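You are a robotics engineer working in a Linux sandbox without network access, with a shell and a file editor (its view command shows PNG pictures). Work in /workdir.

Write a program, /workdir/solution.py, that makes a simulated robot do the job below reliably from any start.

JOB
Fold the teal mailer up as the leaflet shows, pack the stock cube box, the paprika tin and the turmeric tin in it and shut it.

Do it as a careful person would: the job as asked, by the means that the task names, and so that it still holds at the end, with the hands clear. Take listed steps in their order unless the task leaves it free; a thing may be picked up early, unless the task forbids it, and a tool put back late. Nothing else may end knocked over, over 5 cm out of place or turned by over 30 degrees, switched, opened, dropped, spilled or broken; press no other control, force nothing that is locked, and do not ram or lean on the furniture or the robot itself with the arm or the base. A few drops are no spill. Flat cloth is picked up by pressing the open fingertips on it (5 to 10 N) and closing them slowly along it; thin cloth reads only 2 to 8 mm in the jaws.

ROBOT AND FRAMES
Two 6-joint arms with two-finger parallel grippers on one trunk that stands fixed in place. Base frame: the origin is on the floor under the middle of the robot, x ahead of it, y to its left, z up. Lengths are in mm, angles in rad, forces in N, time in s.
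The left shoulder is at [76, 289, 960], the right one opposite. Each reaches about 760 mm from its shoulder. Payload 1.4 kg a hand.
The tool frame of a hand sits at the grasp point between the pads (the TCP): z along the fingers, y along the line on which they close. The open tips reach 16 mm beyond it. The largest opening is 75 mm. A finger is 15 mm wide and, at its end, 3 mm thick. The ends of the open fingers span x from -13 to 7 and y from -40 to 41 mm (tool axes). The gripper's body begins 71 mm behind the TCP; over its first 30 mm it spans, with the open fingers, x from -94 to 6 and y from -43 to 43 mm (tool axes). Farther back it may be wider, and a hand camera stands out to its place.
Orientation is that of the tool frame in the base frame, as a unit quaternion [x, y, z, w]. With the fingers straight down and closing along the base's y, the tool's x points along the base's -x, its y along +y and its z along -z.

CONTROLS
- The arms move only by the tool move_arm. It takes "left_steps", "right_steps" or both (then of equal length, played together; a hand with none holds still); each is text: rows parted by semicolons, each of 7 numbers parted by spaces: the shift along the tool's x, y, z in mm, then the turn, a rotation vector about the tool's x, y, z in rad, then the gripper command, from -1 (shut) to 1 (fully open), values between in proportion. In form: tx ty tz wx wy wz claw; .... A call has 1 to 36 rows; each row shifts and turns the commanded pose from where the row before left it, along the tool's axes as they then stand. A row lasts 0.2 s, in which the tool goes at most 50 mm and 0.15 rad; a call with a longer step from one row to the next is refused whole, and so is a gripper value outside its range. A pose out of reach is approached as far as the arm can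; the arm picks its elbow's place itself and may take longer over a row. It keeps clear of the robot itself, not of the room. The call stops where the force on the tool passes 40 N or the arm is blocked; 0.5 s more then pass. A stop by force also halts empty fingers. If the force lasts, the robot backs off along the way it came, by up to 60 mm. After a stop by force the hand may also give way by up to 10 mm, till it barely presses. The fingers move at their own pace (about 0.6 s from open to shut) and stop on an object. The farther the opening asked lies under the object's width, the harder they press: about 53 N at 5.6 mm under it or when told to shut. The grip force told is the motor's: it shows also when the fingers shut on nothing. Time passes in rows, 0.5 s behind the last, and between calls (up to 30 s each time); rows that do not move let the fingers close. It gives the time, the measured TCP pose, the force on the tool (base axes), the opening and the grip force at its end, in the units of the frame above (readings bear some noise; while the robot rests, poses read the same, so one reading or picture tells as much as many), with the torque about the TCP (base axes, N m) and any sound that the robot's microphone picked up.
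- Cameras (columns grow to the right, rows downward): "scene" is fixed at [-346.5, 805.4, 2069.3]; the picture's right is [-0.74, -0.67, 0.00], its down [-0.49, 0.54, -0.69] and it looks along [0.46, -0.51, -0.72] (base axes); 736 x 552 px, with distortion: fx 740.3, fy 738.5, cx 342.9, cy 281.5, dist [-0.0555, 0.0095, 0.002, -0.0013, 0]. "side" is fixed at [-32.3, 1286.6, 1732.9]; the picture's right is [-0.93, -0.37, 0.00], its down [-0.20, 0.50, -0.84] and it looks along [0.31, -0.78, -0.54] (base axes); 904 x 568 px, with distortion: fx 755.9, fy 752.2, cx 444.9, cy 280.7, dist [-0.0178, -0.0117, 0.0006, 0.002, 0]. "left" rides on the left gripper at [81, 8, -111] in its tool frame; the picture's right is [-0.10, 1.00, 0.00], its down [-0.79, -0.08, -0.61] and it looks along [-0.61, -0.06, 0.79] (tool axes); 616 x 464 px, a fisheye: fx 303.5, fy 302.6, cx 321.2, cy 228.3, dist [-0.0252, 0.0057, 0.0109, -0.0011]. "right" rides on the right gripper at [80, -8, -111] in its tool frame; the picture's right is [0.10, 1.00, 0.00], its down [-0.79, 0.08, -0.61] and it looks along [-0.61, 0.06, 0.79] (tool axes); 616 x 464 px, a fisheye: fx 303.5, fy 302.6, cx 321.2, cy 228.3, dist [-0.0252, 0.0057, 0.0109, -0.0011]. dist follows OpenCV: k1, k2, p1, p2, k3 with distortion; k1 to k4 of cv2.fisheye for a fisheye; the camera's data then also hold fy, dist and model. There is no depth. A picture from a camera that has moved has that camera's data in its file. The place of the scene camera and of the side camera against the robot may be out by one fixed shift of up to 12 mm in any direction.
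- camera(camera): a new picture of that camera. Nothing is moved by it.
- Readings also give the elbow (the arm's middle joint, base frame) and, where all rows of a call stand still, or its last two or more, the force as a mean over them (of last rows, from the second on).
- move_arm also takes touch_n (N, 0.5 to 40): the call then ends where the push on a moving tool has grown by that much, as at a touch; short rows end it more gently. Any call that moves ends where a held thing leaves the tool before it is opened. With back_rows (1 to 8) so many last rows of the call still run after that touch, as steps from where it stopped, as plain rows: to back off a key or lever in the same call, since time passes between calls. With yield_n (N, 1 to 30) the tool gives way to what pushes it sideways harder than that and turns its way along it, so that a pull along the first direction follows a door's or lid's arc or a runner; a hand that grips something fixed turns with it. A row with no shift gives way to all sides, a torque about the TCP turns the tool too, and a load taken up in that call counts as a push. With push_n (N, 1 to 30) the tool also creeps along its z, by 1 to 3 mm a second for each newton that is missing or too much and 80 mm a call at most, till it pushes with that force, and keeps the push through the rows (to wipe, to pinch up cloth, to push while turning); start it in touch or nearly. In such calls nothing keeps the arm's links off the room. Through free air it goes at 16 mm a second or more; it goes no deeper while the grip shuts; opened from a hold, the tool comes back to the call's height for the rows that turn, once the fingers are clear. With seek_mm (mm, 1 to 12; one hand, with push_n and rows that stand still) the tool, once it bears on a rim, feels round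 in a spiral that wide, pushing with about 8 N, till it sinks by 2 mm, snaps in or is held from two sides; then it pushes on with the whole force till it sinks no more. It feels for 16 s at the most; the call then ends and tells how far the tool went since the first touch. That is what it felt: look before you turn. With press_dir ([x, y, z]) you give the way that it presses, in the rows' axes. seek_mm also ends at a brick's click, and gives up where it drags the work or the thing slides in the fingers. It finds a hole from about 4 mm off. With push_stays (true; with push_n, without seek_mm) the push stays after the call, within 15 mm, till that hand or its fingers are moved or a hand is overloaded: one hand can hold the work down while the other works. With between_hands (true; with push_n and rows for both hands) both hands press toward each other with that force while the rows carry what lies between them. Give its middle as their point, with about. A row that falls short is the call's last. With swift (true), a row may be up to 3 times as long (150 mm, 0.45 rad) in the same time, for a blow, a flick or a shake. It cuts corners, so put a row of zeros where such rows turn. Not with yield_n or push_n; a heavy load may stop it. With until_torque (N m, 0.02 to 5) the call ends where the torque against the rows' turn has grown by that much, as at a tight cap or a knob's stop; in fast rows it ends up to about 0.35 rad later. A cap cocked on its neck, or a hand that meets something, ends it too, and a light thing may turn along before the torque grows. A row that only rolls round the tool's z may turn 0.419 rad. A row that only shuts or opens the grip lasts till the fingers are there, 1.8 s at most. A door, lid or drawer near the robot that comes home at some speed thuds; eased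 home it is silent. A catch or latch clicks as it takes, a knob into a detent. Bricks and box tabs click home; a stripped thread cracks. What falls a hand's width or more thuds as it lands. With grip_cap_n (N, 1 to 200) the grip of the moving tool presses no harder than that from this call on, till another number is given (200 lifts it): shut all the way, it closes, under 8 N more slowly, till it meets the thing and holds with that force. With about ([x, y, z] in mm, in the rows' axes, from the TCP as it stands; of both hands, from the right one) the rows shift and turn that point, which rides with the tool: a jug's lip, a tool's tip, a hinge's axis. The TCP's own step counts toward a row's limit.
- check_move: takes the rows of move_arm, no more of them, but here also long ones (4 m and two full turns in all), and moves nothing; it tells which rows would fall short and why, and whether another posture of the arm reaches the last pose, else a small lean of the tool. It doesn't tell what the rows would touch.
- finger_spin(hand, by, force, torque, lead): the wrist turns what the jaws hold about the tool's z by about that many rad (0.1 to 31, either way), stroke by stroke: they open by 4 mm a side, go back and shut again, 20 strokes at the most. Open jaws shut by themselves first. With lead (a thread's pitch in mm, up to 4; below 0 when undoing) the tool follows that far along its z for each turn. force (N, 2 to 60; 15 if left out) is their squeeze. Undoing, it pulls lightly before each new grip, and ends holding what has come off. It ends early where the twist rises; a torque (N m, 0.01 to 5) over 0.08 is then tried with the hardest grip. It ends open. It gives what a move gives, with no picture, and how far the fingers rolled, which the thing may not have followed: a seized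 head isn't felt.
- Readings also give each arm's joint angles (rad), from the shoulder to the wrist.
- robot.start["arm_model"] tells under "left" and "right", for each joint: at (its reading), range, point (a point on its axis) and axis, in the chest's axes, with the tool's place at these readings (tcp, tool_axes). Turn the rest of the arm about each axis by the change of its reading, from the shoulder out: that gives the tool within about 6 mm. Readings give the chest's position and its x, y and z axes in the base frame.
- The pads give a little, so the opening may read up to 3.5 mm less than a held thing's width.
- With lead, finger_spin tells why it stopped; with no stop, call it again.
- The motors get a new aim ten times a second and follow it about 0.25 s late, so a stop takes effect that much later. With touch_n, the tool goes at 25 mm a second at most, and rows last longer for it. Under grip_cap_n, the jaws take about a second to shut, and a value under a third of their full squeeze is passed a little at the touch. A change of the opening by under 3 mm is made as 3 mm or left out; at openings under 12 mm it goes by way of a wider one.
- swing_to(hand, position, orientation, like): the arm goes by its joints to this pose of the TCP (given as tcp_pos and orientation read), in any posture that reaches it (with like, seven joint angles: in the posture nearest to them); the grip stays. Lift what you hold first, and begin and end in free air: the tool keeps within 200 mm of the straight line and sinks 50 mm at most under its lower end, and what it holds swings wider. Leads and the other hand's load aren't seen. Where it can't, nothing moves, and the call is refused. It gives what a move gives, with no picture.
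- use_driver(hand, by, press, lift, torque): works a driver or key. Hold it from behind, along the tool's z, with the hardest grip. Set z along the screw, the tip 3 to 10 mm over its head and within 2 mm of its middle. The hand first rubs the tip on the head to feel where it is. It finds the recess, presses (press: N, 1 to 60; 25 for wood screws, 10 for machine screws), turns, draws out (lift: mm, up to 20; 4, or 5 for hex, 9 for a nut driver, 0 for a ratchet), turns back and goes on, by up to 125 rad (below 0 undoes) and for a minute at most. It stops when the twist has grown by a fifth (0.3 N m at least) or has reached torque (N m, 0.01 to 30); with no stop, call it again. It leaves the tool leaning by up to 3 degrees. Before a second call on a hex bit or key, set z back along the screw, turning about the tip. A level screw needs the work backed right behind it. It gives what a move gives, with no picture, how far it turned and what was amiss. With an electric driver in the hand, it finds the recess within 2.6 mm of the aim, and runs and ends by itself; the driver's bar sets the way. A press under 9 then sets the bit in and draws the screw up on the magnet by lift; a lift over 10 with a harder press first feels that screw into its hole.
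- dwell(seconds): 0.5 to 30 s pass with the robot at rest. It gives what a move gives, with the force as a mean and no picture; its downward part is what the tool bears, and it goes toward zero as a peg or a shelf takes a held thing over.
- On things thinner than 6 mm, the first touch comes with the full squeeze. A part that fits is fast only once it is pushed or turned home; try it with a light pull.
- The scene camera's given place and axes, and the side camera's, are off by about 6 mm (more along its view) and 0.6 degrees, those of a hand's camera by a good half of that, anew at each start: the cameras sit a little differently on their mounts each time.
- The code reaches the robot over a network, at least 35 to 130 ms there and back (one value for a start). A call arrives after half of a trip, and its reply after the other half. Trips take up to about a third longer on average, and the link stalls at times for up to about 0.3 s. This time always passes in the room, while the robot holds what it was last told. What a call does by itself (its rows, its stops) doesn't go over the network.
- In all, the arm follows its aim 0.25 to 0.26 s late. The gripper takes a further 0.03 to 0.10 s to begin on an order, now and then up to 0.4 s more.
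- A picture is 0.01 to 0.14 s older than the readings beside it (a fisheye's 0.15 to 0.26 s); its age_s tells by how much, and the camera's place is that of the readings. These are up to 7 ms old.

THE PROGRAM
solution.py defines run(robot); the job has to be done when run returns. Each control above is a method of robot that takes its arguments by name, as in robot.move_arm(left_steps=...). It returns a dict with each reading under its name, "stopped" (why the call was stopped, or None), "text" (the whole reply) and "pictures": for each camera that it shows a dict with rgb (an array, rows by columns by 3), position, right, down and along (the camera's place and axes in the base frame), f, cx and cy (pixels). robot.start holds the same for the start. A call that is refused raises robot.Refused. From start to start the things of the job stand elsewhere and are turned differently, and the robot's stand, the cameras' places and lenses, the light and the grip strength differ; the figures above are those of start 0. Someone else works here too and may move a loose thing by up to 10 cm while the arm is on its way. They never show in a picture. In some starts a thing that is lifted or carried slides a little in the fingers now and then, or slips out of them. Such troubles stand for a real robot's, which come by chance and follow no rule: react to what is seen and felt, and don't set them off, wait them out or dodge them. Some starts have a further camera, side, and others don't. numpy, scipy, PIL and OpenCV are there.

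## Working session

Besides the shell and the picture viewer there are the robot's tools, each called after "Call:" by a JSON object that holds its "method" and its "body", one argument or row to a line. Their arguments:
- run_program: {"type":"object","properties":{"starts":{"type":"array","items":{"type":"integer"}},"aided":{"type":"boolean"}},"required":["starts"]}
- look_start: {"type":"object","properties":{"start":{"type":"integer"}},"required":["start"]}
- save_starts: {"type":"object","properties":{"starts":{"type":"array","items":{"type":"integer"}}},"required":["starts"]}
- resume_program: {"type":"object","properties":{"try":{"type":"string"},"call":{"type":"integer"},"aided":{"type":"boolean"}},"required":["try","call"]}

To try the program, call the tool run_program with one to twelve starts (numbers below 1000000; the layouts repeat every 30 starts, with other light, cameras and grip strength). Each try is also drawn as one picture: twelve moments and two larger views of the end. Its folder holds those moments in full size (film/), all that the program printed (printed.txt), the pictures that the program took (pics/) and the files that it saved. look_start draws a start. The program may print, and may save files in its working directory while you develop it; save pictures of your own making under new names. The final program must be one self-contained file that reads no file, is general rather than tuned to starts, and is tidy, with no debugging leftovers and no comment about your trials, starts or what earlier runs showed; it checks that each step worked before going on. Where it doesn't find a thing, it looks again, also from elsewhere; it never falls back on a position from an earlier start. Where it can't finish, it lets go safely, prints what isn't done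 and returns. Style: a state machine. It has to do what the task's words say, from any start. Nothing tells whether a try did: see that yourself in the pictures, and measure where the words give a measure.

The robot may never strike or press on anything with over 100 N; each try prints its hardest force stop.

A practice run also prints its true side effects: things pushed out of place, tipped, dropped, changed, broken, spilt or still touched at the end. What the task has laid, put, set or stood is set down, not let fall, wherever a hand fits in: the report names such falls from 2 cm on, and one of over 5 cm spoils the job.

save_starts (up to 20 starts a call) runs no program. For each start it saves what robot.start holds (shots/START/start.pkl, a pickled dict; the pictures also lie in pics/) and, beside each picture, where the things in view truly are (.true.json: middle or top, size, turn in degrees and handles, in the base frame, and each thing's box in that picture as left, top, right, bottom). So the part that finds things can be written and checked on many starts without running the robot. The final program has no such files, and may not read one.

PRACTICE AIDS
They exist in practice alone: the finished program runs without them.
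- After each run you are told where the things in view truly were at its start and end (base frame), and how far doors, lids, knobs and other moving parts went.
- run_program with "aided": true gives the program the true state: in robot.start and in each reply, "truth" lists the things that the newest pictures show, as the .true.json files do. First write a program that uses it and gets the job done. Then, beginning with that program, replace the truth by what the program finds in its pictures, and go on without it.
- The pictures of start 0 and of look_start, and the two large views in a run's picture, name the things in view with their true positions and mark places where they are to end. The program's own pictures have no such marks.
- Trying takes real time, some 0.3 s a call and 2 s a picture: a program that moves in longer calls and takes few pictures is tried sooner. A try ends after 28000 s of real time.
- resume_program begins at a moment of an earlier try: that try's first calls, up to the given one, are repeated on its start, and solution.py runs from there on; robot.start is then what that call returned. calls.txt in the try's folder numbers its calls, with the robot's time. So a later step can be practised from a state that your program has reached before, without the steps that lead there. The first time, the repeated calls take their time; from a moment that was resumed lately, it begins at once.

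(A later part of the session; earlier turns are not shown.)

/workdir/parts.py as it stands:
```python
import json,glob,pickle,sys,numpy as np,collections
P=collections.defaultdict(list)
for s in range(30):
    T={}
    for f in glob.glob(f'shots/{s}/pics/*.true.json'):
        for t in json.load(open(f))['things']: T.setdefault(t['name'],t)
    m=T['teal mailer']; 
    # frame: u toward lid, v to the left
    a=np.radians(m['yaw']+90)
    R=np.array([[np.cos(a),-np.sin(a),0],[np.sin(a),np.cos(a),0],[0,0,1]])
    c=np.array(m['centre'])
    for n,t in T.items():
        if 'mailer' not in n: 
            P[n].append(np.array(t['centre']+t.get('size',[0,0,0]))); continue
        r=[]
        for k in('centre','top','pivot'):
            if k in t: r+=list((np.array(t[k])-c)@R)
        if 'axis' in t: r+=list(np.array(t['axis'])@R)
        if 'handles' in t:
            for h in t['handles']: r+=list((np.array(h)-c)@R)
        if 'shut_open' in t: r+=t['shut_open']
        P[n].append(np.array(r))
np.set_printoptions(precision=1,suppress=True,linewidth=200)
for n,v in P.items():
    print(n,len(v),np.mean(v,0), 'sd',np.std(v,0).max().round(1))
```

View /tmp/a.png

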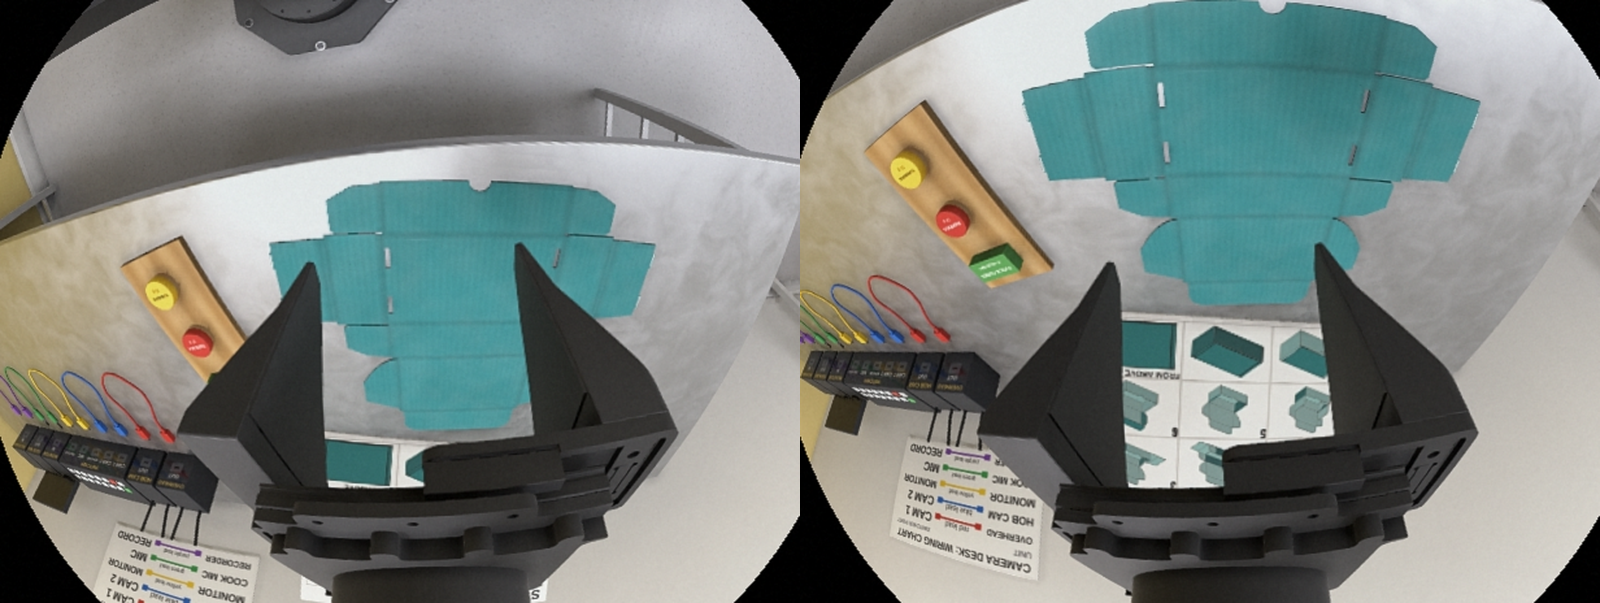

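View /workdir/runs/003_start4/film.png

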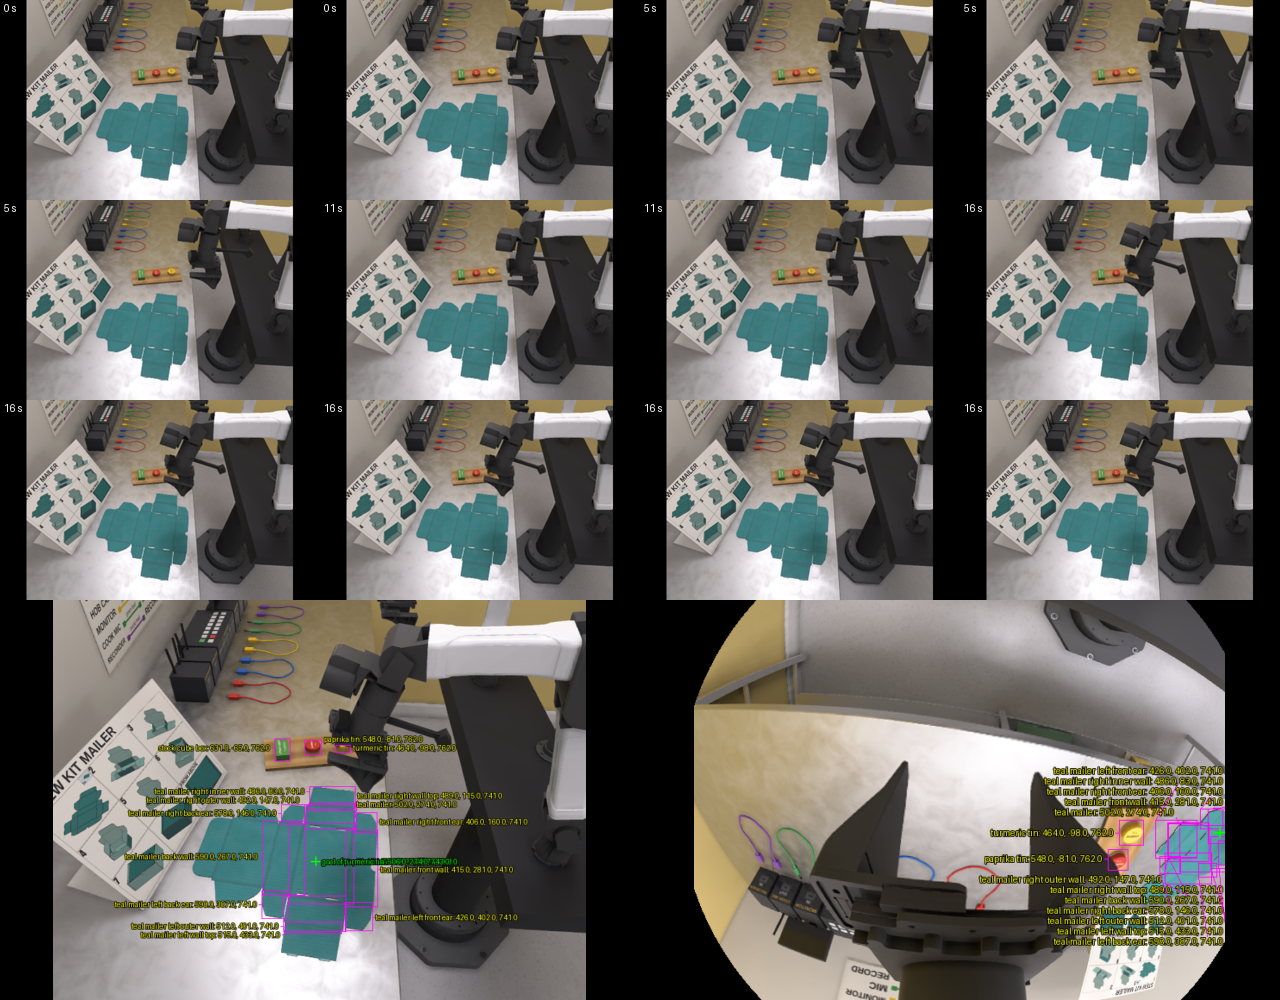

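```bash
mkdir -p /workdir/src; cd /workdir; cat > src/cam.py <<'E'
import numpy as np, cv2, json
from PIL import Image
from scipy.spatial.transform import Rotation as Rot
def load(path):
    p=json.load(open(path+'.json')); p['rgb']=np.array(Image.open(path+'.png').convert('RGB'))
    return p
def campose(p):
    R=np.array([p['right'],p['down'],p['along']],float).T
    u,_,vt=np.linalg.svd(R); T=np.eye(4); T[:3,:3]=u@vt; T[:3,3]=p['position']; return T
def projc(p,X):
    X=np.asarray(X,float); d=p['dist']
    if p['model']=='fisheye':
        r=np.hypot(X[...,0],X[...,1])+1e-9; th=np.arctan2(r,X[...,2]); t2=th*th
        s=th*(1+t2*(d[0]+t2*(d[1]+t2*(d[2]+t2*d[3]))))/r
        x,y=X[...,0]*s,X[...,1]*s
    else:
        a,b=X[...,0]/X[...,2],X[...,1]/X[...,2]; r2=np.minimum(a*a+b*b,2); k=1+r2*(d[0]+r2*(d[1]+r2*d[4]))
        x=a*k+2*d[2]*a*b+d[3]*(r2+2*a*a); y=b*k+d[2]*(r2+2*b*b)+2*d[3]*a*b
    return np.stack([p['f']*x+p['cx'],p['fy']*y+p['cy']],-1)
def proj(p,X,T=None):
    T=campose(p) if T is None else T
    return projc(p,(np.asarray(X,float)-T[:3,3])@T[:3,:3])
def rays(p,uv):
    uv=np.asarray(uv,float).reshape(-1,1,2); K=np.array([[p['f'],0,p['cx']],[0,p['fy'],p['cy']],[0,0,1]])
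    if p['model']=='fisheye':
        x=(uv[:,0,0]-p['cx'])/p['f'];y=(uv[:,0,1]-p['cy'])/p['fy'];rd=np.hypot(x,y)+1e-9;th=rd.copy();d=p['dist']
        for _ in range(8):
            t2=th*th; th=rd/(1+t2*(d[0]+t2*(d[1]+t2*(d[2]+t2*d[3]))))
        return np.stack([x/rd*np.sin(th),y/rd*np.sin(th),np.cos(th)],-1)
    n=cv2.undistortPoints(uv,K,np.array(p['dist'],float))[:,0]; v=np.c_[n,np.ones(len(n))]
    return v/np.linalg.norm(v,axis=1,keepdims=True)
def mframe(c,yaw):
    a=np.radians(yaw+90); T=np.eye(4); T[:2,:2]=[[np.cos(a),-np.sin(a)],[np.sin(a),np.cos(a)]]; T[:3,3]=[c[0],c[1],740]; return T
def rectify(p,T,ur=(-140,310),vr=(-240,240),s=3,w=2.5):
    # T: camera pose in the mailer frame; picture: up = +u, left = +v
    us=np.arange(ur[1],ur[0],-1/s);vs=np.arange(vr[1],vr[0],-1/s)
    V,U=np.meshgrid(vs,us); X=np.stack([U,V,np.full_like(U,w)],-1)
    m=proj(p,X,T).astype(np.float32)
    return cv2.remap(p['rgb'],m[...,0],m[...,1],cv2.INTER_CUBIC)
E
cat > t1.py <<'E'
import sys; sys.path.insert(0,'src')
from cam import *
M=mframe([502,274],-94.8)
p=load('runs/003_start4/pics/026_left'); T=np.linalg.inv(M)@campose(p)
a=rectify(p,T,s=2)
p=load('shots/4/pics/000_scene'); T=np.linalg.inv(M)@campose(p)
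b=rectify(p,T,s=2)
im=np.hstack([a,b]).copy()
for x0 in (0,a.shape[1]):
  for u in(-117,-59,59,117,232): cv2.line(im,(x0,int((310-u)*2)),(x0+960,int((310-u)*2)),(255,0,0),1)
  for v in(-220,-98,98,220): cv2.line(im,(x0+int((240-v)*2),0),(x0+int((240-v)*2),900),(255,0,0),1)
Image.fromarray(im).save('/tmp/a.png')
E
python3 t1.py
```

```text
(no output)
```

View /tmp/a.png

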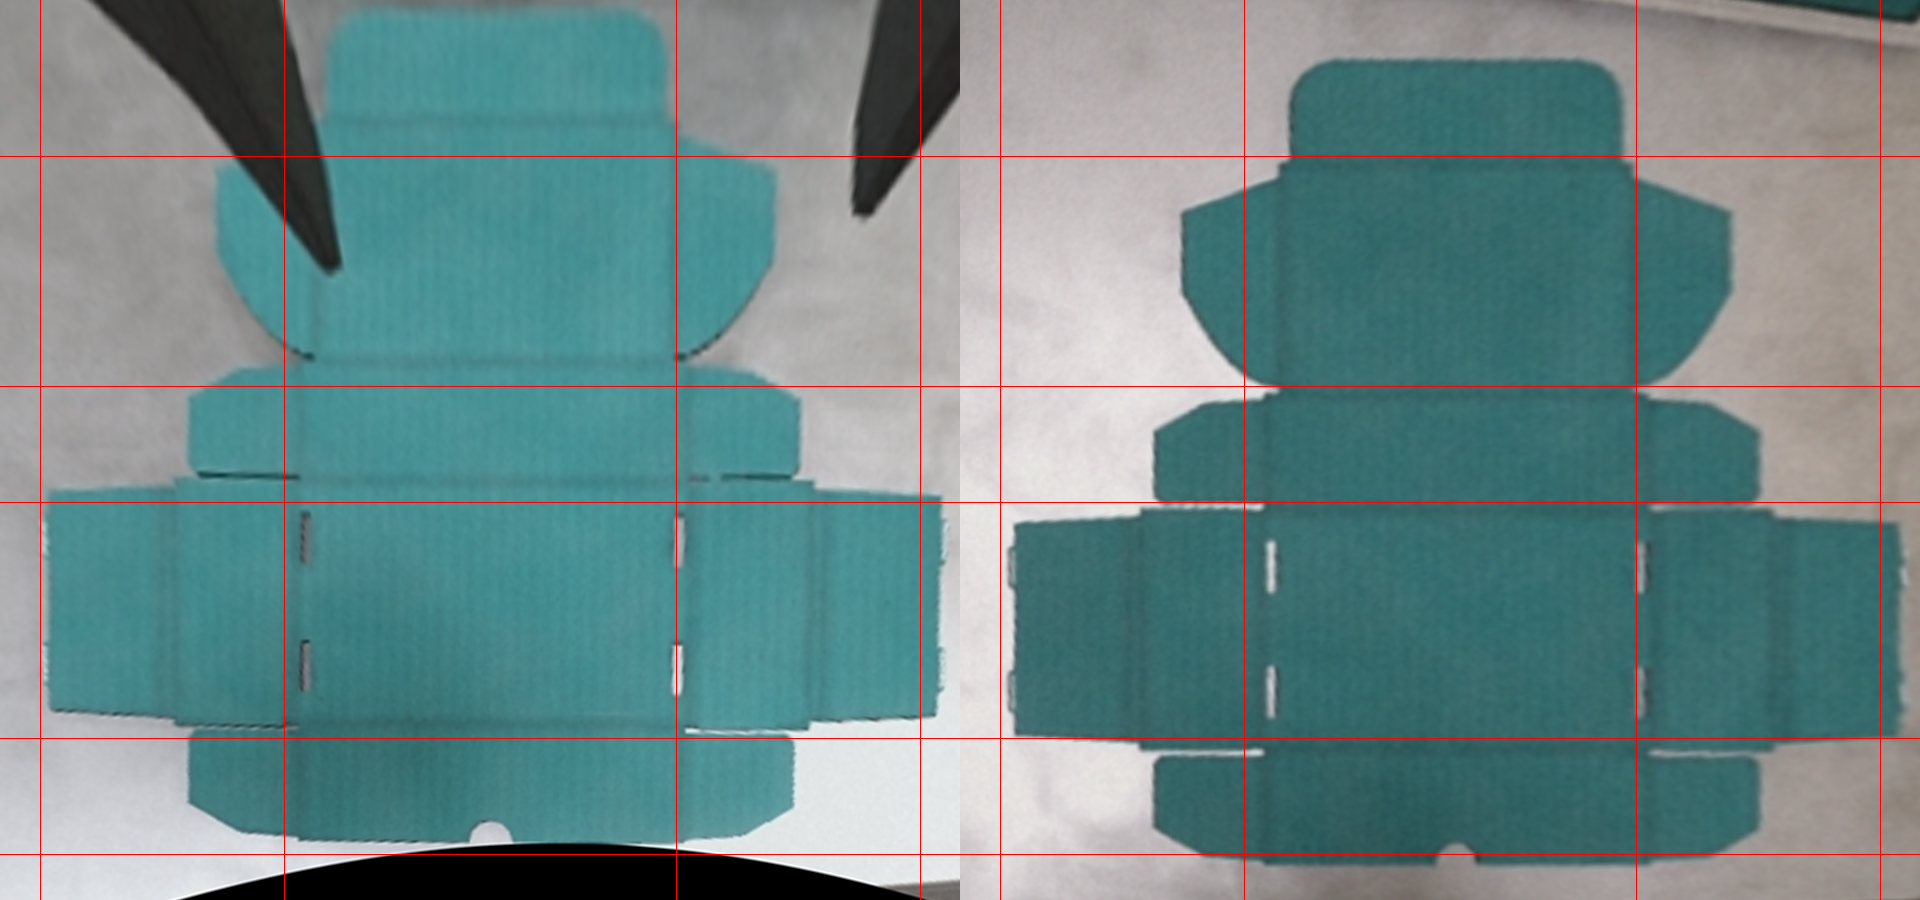

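```bash
cd /workdir; cat > t2.py <<'E'
import sys,glob; sys.path.insert(0,'src')
from cam import *
from scipy.optimize import least_squares
from scipy.ndimage import map_coordinates
half=[(-117,10),(-117,95),(-114.5,95),(-112,127),(-99,150),(-66,150),(-64,148),(-64,97),(-60,97),(-60,157),(-56,157),(-53,219),(53,219),(56,157),(60,157),(60,97),(64,97),(64,148),(66,150),(99,150),(112,127),(114.5,95),(117,95),(117,88),(121,88),(127,104),(145,122),(167,136),(207,136),(224,88),(232,88),(232,82),(265,82),(277,76),(283,63)]
out=np.array(half+[(u,-v) for u,v in half[::-1]],float)
def samples(out,step=4):
    P=[];N=[]
    for a,b in zip(out[:-1],out[1:]):
        L=np.linalg.norm(b-a)
        if L<12: continue
        if abs(abs(a[0])-62)<3 and abs(abs(b[0])-62)<3: continue
        t=np.arange(3,L-2,step)/L; d=(b-a)/L
        P+=list(a+t[:,None]*(b-a)); N+=[(-d[1],d[0])]*len(t)
    return np.array(P),np.array(N)
P,N=samples(out)
def teal(rgb):
    f=rgb.astype(np.float32); s=f.sum(2)+30
    return (np.minimum(f[...,1],f[...,2]*1.15)-f[...,0])/s*3
def se3(x):
    T=np.eye(4);T[:3,:3]=Rot.from_rotvec(x[3:]).as_matrix();T[:3,3]=x[:3];return T
acc=[];X=[]
for s in range(30):
  Tt={}
  for f in glob.glob(f'shots/{s}/pics/*.true.json'):
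    for t in json.load(open(f))['things']: Tt.setdefault(t['name'],t)
  m=Tt['teal mailer'];M=mframe(m['centre'],m['yaw'])
  for c in('scene','side'):
    p=load(f'shots/{s}/pics/000_{c}'); T0=np.linalg.inv(M)@campose(p); g=teal(p['rgb'])
    res=np.linalg.norm(T0[:3,3])/p['f']
    if res>2.0: continue
    x=np.zeros(6)
    P3=np.c_[P,np.full(len(P),2)];N3=np.c_[N,np.zeros(len(P))]
    for rng in(25,12,5,4):
        T=se3(x)@T0; o=np.arange(-rng,rng+.1,.5)
        uv=proj(p,P3[:,None]+o[None,:,None]*N3[:,None],T)
        v=map_coordinates(g,[uv[...,1],uv[...,0]],order=1)
        d=v[:,:-4]-v[:,4:]; k=d.argmax(1); st=d.max(1); ok=(st>0.1)&(k>0)&(k<d.shape[1]-1)
        off=o[k+2]; obs=proj(p,P3+off[:,None]*N3,T); n=proj(p,P3+(off[:,None]+1)*N3,T)-obs
        tg=proj(p,P3+off[:,None]*N3+np.c_[-N[:,1],N[:,0],0*N[:,0]],T)-obs; n=np.c_[-tg[:,1],tg[:,0]]; n/=np.linalg.norm(n,axis=1)[:,None]
        f=lambda x:np.r_[((proj(p,P3[ok],se3(x)@T0)-obs[ok])*n[ok]).sum(1),x[2]/0.3,x[3:5]/0.002]
        x=least_squares(f,x,loss='soft_l1',f_scale=.5).x
    r=f(x)
    print(s,c,round(res,2),ok.mean().round(2),np.median(abs(r)).round(2),x[:3].round(1),np.degrees(x[3:]).round(2))
    if ok.mean()>.6:
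        im=rectify(p,se3(x)@T0,s=4,w=2).astype(np.float32); acc.append(im.astype(np.uint8))
A=np.median(np.array([a[:,:960] for a in acc]+[a[:,::-1][:,:960] for a in acc]),0).astype(np.uint8)
np.save('/tmp/avg.npy',A)
im=cv2.resize(A,None,fx=1,fy=1).copy()
pts=np.c_[(240-out[:,1])*4,(310-out[:,0])*4]
cv2.polylines(im,[np.int32(pts*16)],False,(255,0,0),1,cv2.LINE_AA,4)
Image.fromarray(np.rot90(im)).save('/tmp/a.png')
E
python3 t2.py | tail -12
```

```text
22 side 1.71 0.98 0.27 [ -0.7  -4.6 -14.5] [-0.18 -0.46 -0.2 ]
23 side 1.73 1.0 0.24 [-3.4 -1.  -7.9] [ 0.34  0.56 -0.41]
24 side 1.4 0.99 0.23 [  6.    1.6 -12.4] [ 0.2  -0.01  0.25]
25 scene 1.7 0.85 0.26 [  5.  -10.5  -6. ] [-0.14  0.22  0.09]
25 side 1.79 1.0 0.24 [1.9 0.  0.7] [-0.38  0.03  0.01]
26 scene 1.56 0.92 0.23 [2.6 8.  0.2] [0.09 0.09 0.44]
26 side 1.63 0.93 0.25 [ 2.   6.7 -0.2] [ 0.26 -0.29  0.16]
27 scene 1.53 0.81 0.27 [ -1.8  -3.6 -14.1] [-0.49  0.05 -0.62]
27 side 1.69 0.88 0.26 [-11.4  -1.4 -10.6] [-0.    0.6  -0.63]
28 scene 1.72 0.95 0.26 [-5.6 -9.8 -0.3] [0.04 0.63 0.39]
29 scene 1.65 1.0 0.28 [ 1.7 -0.5 -7.1] [-0.1  -0.09  0.14]
29 side 1.93 1.0 0.24 [-4.8 -5.3 -4.8] [-0.16 -0.22 -0.07]
```

View /tmp/a.png

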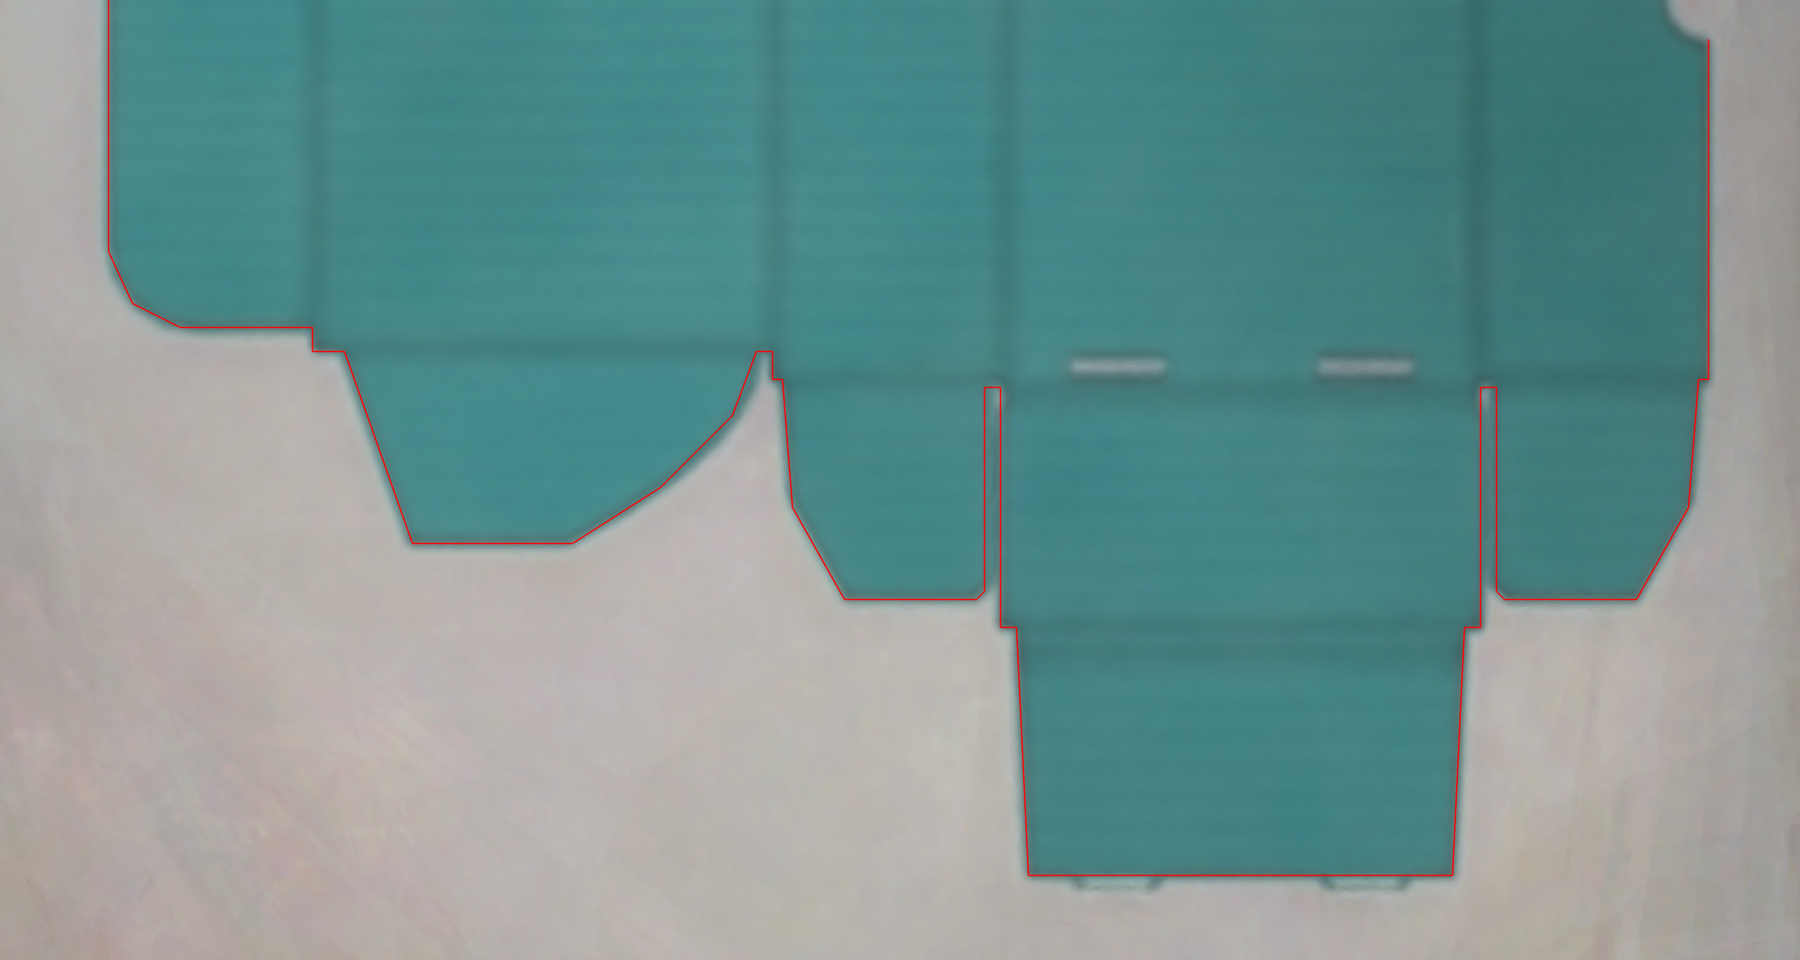

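```bash
cd /workdir; cat > t3.py <<'E'
import pickle,numpy as np
from scipy.spatial.transform import Rotation as Rot
np.set_printoptions(precision=3,suppress=True,linewidth=200)
# undo the joints to the zero posture
for hand in('left','right'):
  A=[]
  for s in range(30):
    d=pickle.load(open(f'shots/{s}/start.pkl','rb'));m=d['arm_model'][hand]
    P=np.array(m['point']+[m['tcp']]);X=np.array(m['axis']+m['tool_axes'])
    for j in range(6,-1,-1):
        if j==2: continue
        a=X[j]/np.linalg.norm(X[j]);R=Rot.from_rotvec(-a*m['at'][j]).as_matrix()
        P[j+1:]=(P[j+1:]-P[j])@R.T+P[j]; X[j+1:]=X[j+1:]@R.T
    A.append(np.r_[P.ravel(),X.ravel()])
  A=np.array(A);print(hand);print(A.mean(0).reshape(-1,3));print(A.std(0).max())
  print(np.array(m['range']))
E
python3 t3.py
```

```text
left
[[ 60.    300.    -40.9  ]
 [ 79.992 299.973  -0.   ]
 [ 79.992 299.973  -0.   ]
 [ 79.995 299.985 263.999]
 [ 19.984 299.986 509.003]
 [-19.518 300.004 582.999]
 [ 19.977 264.697 582.997]
 [ 63.986 133.693 582.997]
 [  0.      0.     -1.   ]
 [  0.      1.      0.   ]
 [  0.      0.      0.   ]
 [  0.      1.      0.   ]
 [  0.      1.      0.   ]
 [ -1.      0.     -0.   ]
 [  0.      1.      0.   ]
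 [  1.     -0.      0.   ]
 [ -0.     -0.      1.   ]
 [ -0.     -1.     -0.   ]]
0.08793255776379155
[[-2.583  3.019]
 [-1.536  2.059]
 [ 0.     0.   ]
 [ 0.035  3.054]
 [-1.536  1.536]
 [ 0.035  3.107]
 [-2.059  2.059]]
right
[[  60.    -300.     -40.9  ]
 [  79.992 -299.979   -0.   ]
 [  79.992 -299.979   -0.   ]
 [  80.005 -299.984  263.998]
 [  20.007 -299.977  508.988]
 [ -19.492 -299.993  582.985]
 [  20.001 -264.692  582.981]
 [  64.    -133.705  582.986]
 [   0.       0.       1.   ]
 [   0.       1.       0.   ]
 [   0.       0.       0.   ]
 [   0.       1.       0.   ]
 [   0.       1.       0.   ]
 [   1.      -0.      -0.   ]
 [   0.       1.      -0.   ]
 [   1.      -0.       0.   ]
 [   0.      -0.      -1.   ]
 [   0.       1.      -0.   ]]
0.07956114321884977
[[-2.583  3.019]
 [-1.536  2.059]
 [ 0.     0.   ]
 [ 0.035  3.054]
 [-1.536  1.536]
 [ 0.035  3.107]
 [-2.059  2.059]]
```

```bash
cd /workdir; cat > t4.py <<'E'
import sys,glob; sys.path.insert(0,'src')
from cam import *
ims=[]
for s in range(30):
    o=[]
    for c in('scene','side'):
        p=load(f'shots/{s}/pics/000_{c}'); T=campose(p); T[2,3]-=740
        o.append(rectify(p,T,ur=(0,950),vr=(-550,650),s=.31,w=0))
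    # per-pixel choose the one that is not the arm: keep the brighter chroma
    a,b=[x.astype(int) for x in o]
    im=o[0].copy()
    sat=lambda x:x.max(2)-x.min(2)
    k=(sat(b)>sat(a)+25)|((a.sum(2)<200)&(b.sum(2)>200)); im[k]=o[1][k]
    f=lambda x,y:(int((650-y)*.31),int((950-x)*.31))
    for y in(300,-300):
        cv2.circle(im,f(60,y),int(530*.31),(255,0,0),1); cv2.circle(im,f(60,y),3,(255,0,0),-1)
    cv2.putText(im,str(s),(3,20),0,.7,(255,255,0),2)
    ims.append(im)
Image.fromarray(np.vstack([np.hstack(ims[i:i+5]) for i in range(0,30,5)])).save('/tmp/a.png')
E
python3 t4.py
```

```text
(no output)
```

View /tmp/a.png

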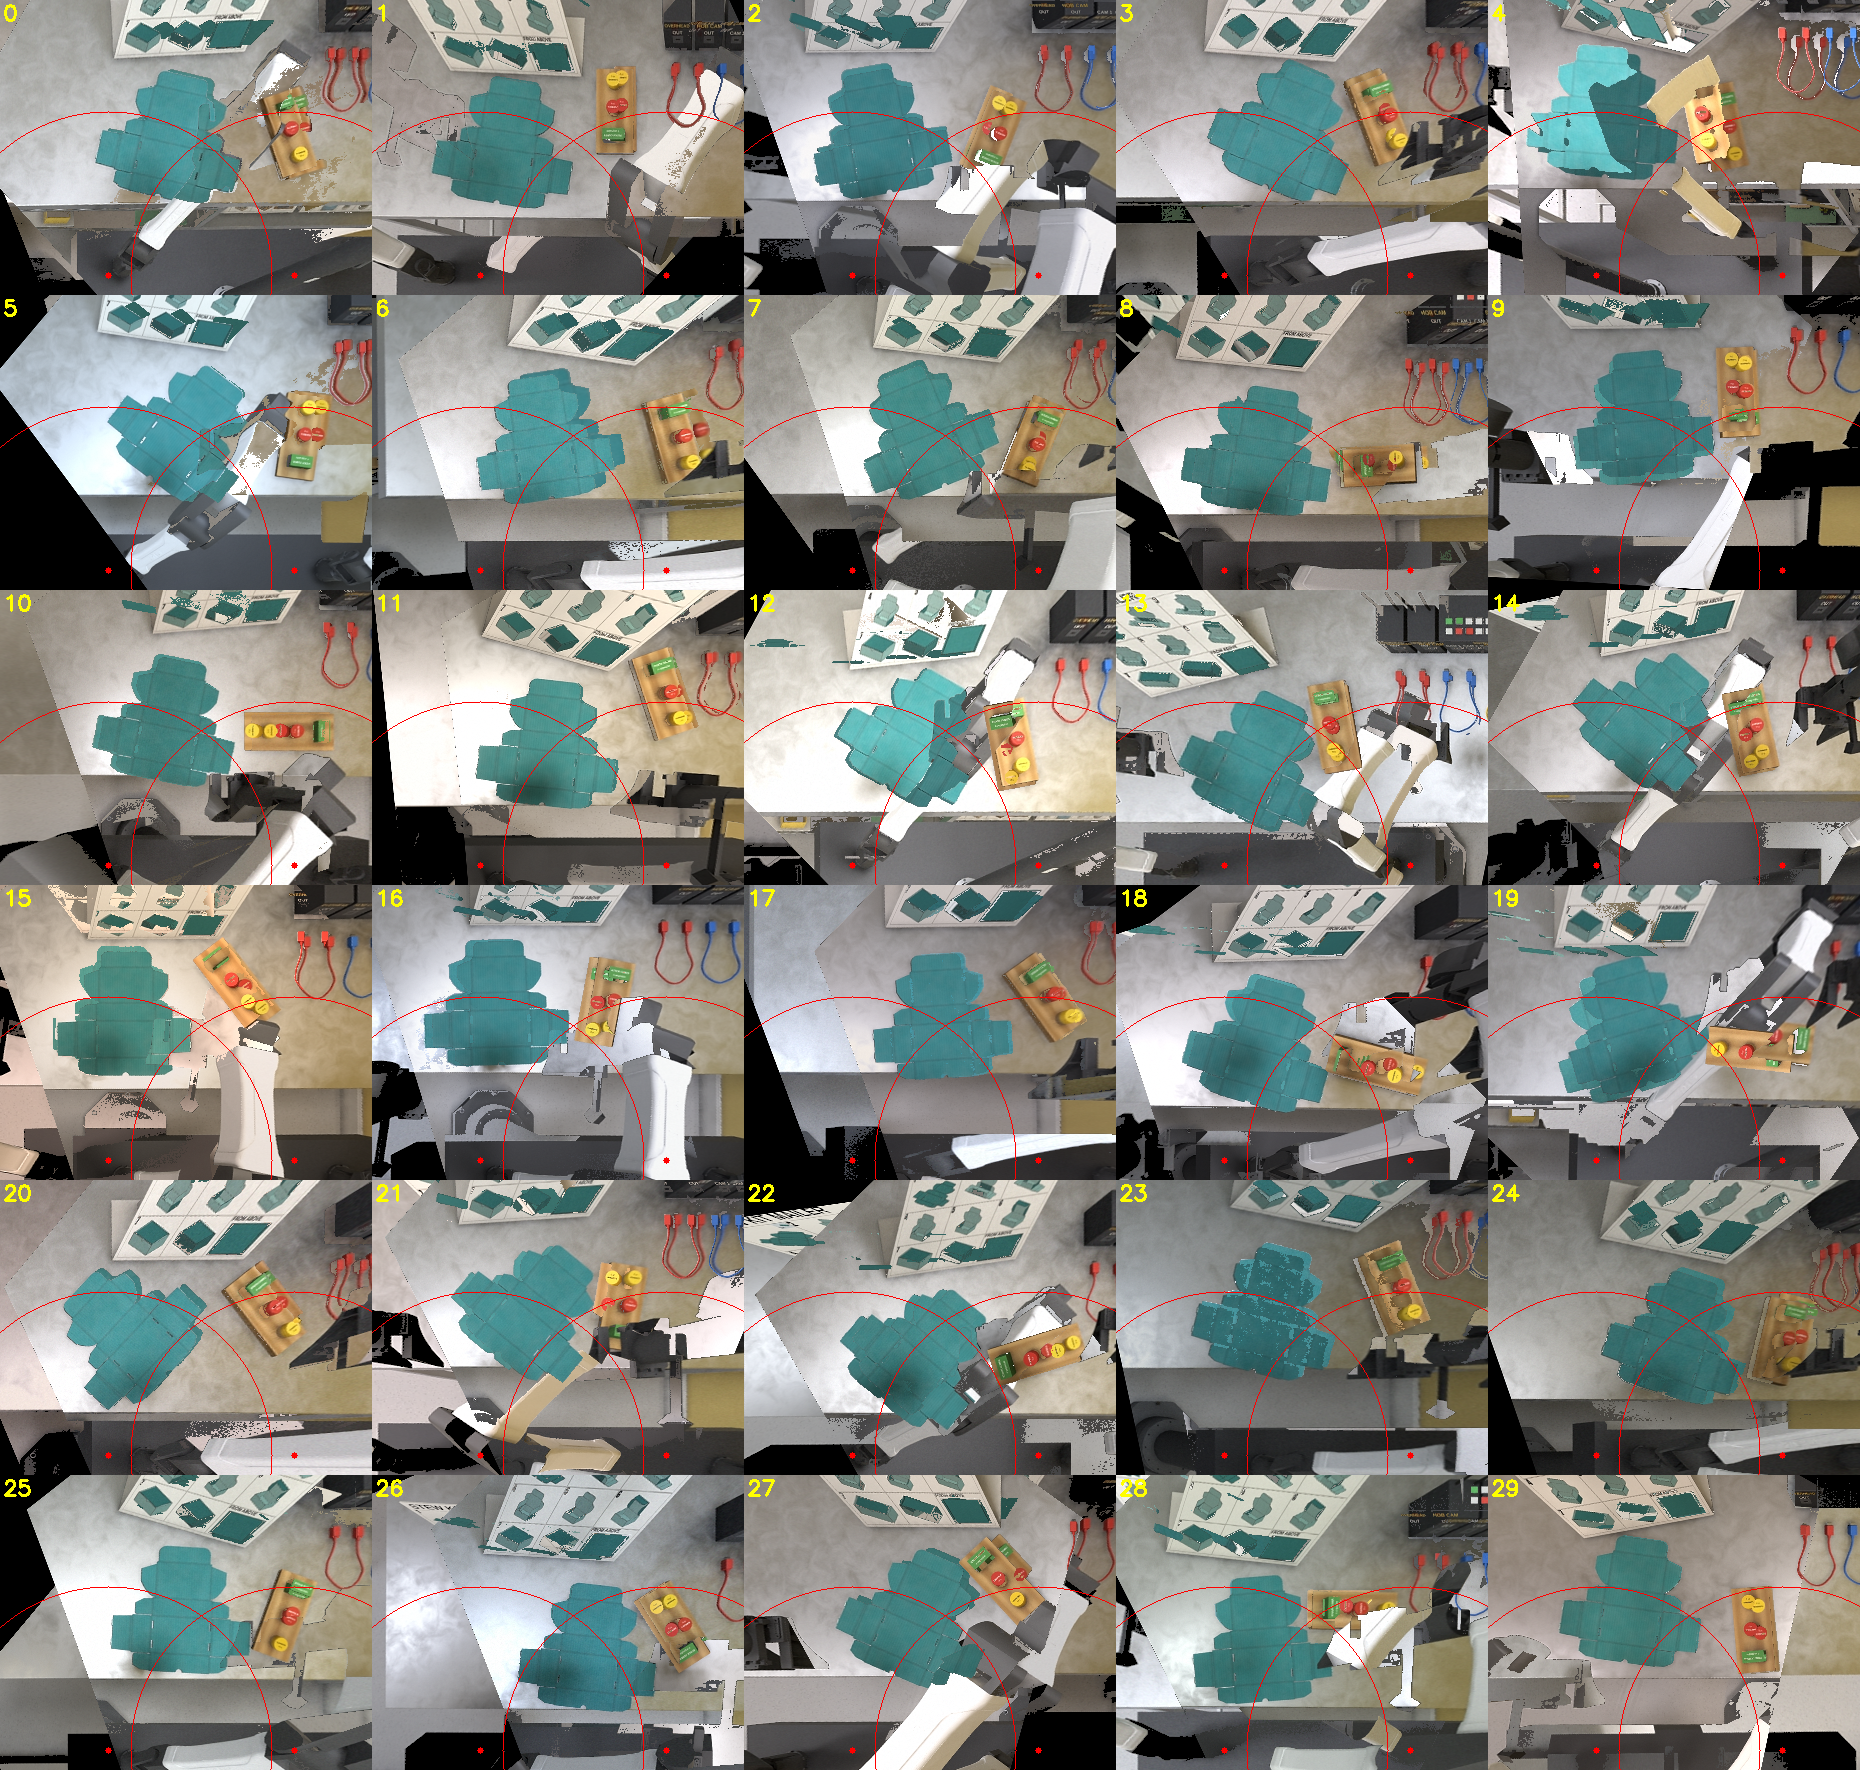

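```bash
cd /workdir; cat > src/lib0.py <<'E'
import numpy as np, json, pickle
from scipy.spatial.transform import Rotation as Rot
def pose(R=None,p=(0,0,0)):
    T=np.eye(4)
    if R is not None: T[:3,:3]=R
    T[:3,3]=p; return T
def inv(T):
    return pose(T[:3,:3].T,-T[:3,:3].T@T[:3,3])
def rv(v): return Rot.from_rotvec(v).as_matrix()
def rx(d): return rv([np.radians(d),0,0])
def ry(d): return rv([0,np.radians(d),0])
def rz(d): return rv([0,0,np.radians(d)])
DOWN=np.diag([-1.,1,-1])
LIM=np.array([[-2.583,3.019],[-1.536,2.059],[0.035,3.054],[-1.536,1.536],[0.035,3.107],[-2.059,2.059]])
SIDE={'left':1,'right':-1}
def chain(hand):
    s=SIDE[hand];y=300*s
    P=np.array([[60,y,919.1],[80,y,960],[80,y,1224],[20,y,1469],[20,y,1543],[20,y,1543]],float)
    A=np.array([[0,0,-s],[0,1,0],[0,1,0],[0,1,0],[-s,0,0],[0,1,0]],float)
    T=pose(np.array([[1,0,0],[0,0,s],[0,-s,0]],float).T,[64,y-166.3*s,1543])
    return P,A,T
def fk(hand,q,frames=False):
    P,A,T0=chain(hand);T=np.eye(4);F=[]
    for p,a,x in zip(P,A,q):
        R=rv(a*x);T=T@pose(R,p-R@p);F.append(T)
    return (T@T0,F) if frames else T@T0
def ik(hand,T):
    s=SIDE[hand];x,z=T[:3,0],T[:3,2]
    W=T[:3,3]-44*x-166.3*z-[60,300*s,960]
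    phi=np.arctan2(W[1],W[0]);e=np.array([np.cos(phi),np.sin(phi),0]);n=np.array([-e[1],e[0],0])
    q6=np.arccos(np.clip(-s*z@n,-1,1));pitch=np.arctan2(z@e,z[2])%(2*np.pi)
    r=W@e-20-74*np.sin(pitch);h=W[2]-74*np.cos(pitch);D=np.hypot(r,h);L1,L2=264,np.hypot(245,60)
    c=(D*D-L1*L1-L2*L2)/(2*L1*L2)
    if c>1: return None
    b=np.arccos(max(c,-1));q2=np.arctan2(r,h)-np.arctan2(L2*np.sin(b),L1+L2*np.cos(b));q4=b+np.arctan2(60,245)
    x0=e*np.cos(pitch)-np.array([0,0,1])*np.sin(pitch)
    q7=-s*np.arctan2(np.cross(x0,x)@z,x0@x)
    return np.array([-s*phi,q2,q4,pitch-q2-q4,q6,q7])
def margin(hand,T):
    q=ik(hand,T)
    if q is None: return -1.
    return min((q-LIM[:,0]).min(),(LIM[:,1]-q).min(),q[2]-0.45)
def read(r,h): return pose(Rot.from_quat(r[h+'_orientation']).as_matrix(),r[h+'_tcp_pos'])
def joints(r,h): return np.delete(r[h+'_joint angles'],2)
def between(A,B,t):
    w=Rot.from_matrix(A[:3,:3].T@B[:3,:3]).as_rotvec()
    return pose(A[:3,:3]@rv(w*t),A[:3,3]*(1-t)+B[:3,3]*t)
def gap(A,B):
    return np.linalg.norm(A[:3,3]-B[:3,3]),Rot.from_matrix(A[:3,:3].T@B[:3,:3]).magnitude()
class Bot:
    def __init__(s,robot):
        s.robot=robot;s.r=robot.start;s.cmd={h:read(s.r,h) for h in SIDE}
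        s.claw={h:float(np.clip(s.r[h+'_gripper_width']/37.5-1,-1,1)) for h in SIDE};s.log=[]
    def go(s,speed=150,turn=.6,grip=None,opts={},**paths):
        paths={h:(p if isinstance(p,list) else [p]) for h,p in paths.items()}
        n=max(len(p) for p in paths.values());seq={h:[] for h in paths};cur={h:s.cmd[h] for h in paths}
        for h,w in (grip or {}).items(): s.claw[h]=float(np.clip(w/37.5-1,-1,1))
        for i in range(n):
            tg={h:p[min(i,len(p)-1)] for h,p in paths.items()}
            k=max(1,max(int(np.ceil(max(gap(cur[h],tg[h])[0]/(speed*.2),gap(cur[h],tg[h])[1]/(turn*.2)))) for h in paths))
            for h in paths:
                seq[h]+=[between(cur[h],tg[h],(j+1)/k) for j in range(k)];cur[h]=tg[h]
        N=len(seq[h])
        for a in range(0,N,36):
            args={}
            for h in paths:
                rows=[];c=s.cmd[h]
                for T in seq[h][a:a+36]:
                    D=inv(c)@T;c=T
                    rows.append(' '.join(f'{v:.3f}' for v in D[:3,3])+' '+' '.join(f'{v:.5f}' for v in Rot.from_matrix(D[:3,:3]).as_rotvec())+f' {s.claw[h]:.3f}')
                args[h+'_steps']=';'.join(rows);s.cmd[h]=c
            s.r=s.robot.move_arm(**args,**opts)
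            if s.r['stopped']:
                print('STOP',s.r['stopped'])
                for h in paths: s.cmd[h]=read(s.r,h)
                return False
        return True
    def pic(s,c,tag=''):
        r=s.robot.camera(camera=c);p=r['pictures'][c]
        s.log.append(dict(tag=tag,cam=c,pic=p,r={k:v for k,v in s.r.items() if k!='pictures'},cmd=dict(s.cmd),truth=r.get('truth')))
        return p
    def save(s): pickle.dump(s.log,open('log.pkl','wb'))
def truth(r):
    return {t['name'].replace('teal mailer ',''):t for t in r.get('truth') or []}
E
cat > t5.py <<'E'
import sys; sys.path.insert(0,'src')
from lib0 import *
np.set_printoptions(precision=3,suppress=True,linewidth=200)
for s in range(3):
    d=pickle.load(open(f'shots/{s}/start.pkl','rb'))
    for h in SIDE:
        print(joints(d,h),ik(h,read(d,h)),gap(fk(h,joints(d,h)),read(d,h)))
rng=np.random.default_rng(0)
for h in SIDE:
  for i in range(3):
    q=np.array([0,.5,1.5,.5,1.57,0])+rng.uniform(-.8,.8,6);print(abs(ik(h,fk(h,q))-q).max())
E
python3 t5.py
```

```text
[0.6   0.375 1.482 1.274 1.564 0.597] [0.601 0.375 1.482 1.275 1.563 0.597] (np.float64(0.4204066705660427), 0.0013978521064504723)
[-0.731  0.065  1.724  1.344  1.58  -0.73 ] [-0.731  0.066  1.724  1.344  1.58  -0.729] (np.float64(0.176082033849515), 0.0011559203695358455)
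[0.309 0.272 1.618 1.239 1.567 0.307] [0.308 0.273 1.618 1.239 1.566 0.308] (np.float64(0.2738281303792974), 0.002266345190744569)
[-0.503  0.101  1.707  1.328  1.583 -0.499] [-0.503  0.103  1.705  1.33   1.582 -0.499] (np.float64(0.07292351079757418), 0.0017387308528428592)
[0.492 0.192 1.58  1.374 1.569 0.494] [0.491 0.192 1.579 1.373 1.567 0.491] (np.float64(0.5055263413581343), 0.003289358718275172)
[-0.543  0.082  1.695  1.36   1.58  -0.538] [-0.543  0.083  1.693  1.361  1.579 -0.537] (np.float64(0.46701903357716984), 0.0012883459877133159)
5.218048215738236e-15
8.881784197001252e-16
8.881784197001252e-16
2.275957200481571e-15
8.881784197001252e-16
8.881784197001252e-16
```

```bash
cd /workdir; cat > mk.sh <<'E'
#!/bin/bash
# mk.sh exp.py : experiment program = dev library + experiment
cat src/lib0.py "$@" > solution.py
E
chmod +x mk.sh; cat > e1.py <<'E'
def run(robot):
    b=Bot(robot);m=truth(robot.start)['teal mailer'];c=np.array(m['centre']);rng=np.random.default_rng(1)
    park={h:pose(DOWN,[260,430*SIDE[h],960]) for h in SIDE}
    b.go(speed=240,right=park['right'])
    for h in SIDE:
        n=0
        while n<12:
            s=SIDE[h]
            R=rz(rng.uniform(-70,70)-s*10+(20 if s<0 else 0))@ry(rng.uniform(-40,15))@rx(rng.uniform(-25,25))@DOWN
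            T=pose(R,c+[rng.uniform(-60,90),rng.uniform(-120,120),rng.uniform(60,130)])
            if min(margin(h,between(b.cmd[h],T,t)) for t in np.linspace(0.1,1,10))<.08: continue
            b.go(speed=200,turn=.7,**{h:[T,T,T]});b.pic(h,'cal');n+=1
            print(h,np.round(T[:3,3]-read(b.r,h)[:3,3],1),np.degrees(gap(T,read(b.r,h))[1]).round(2),b.r[h+'_ft_force'])
        b.go(speed=240,**{h:[pose(DOWN,b.cmd[h][:3,3]*[1,1,0]+[-40,0,900]),park[h]]})
    b.pic('scene');b.save()
E
./mk.sh e1.py
```

```text
(no output)
```

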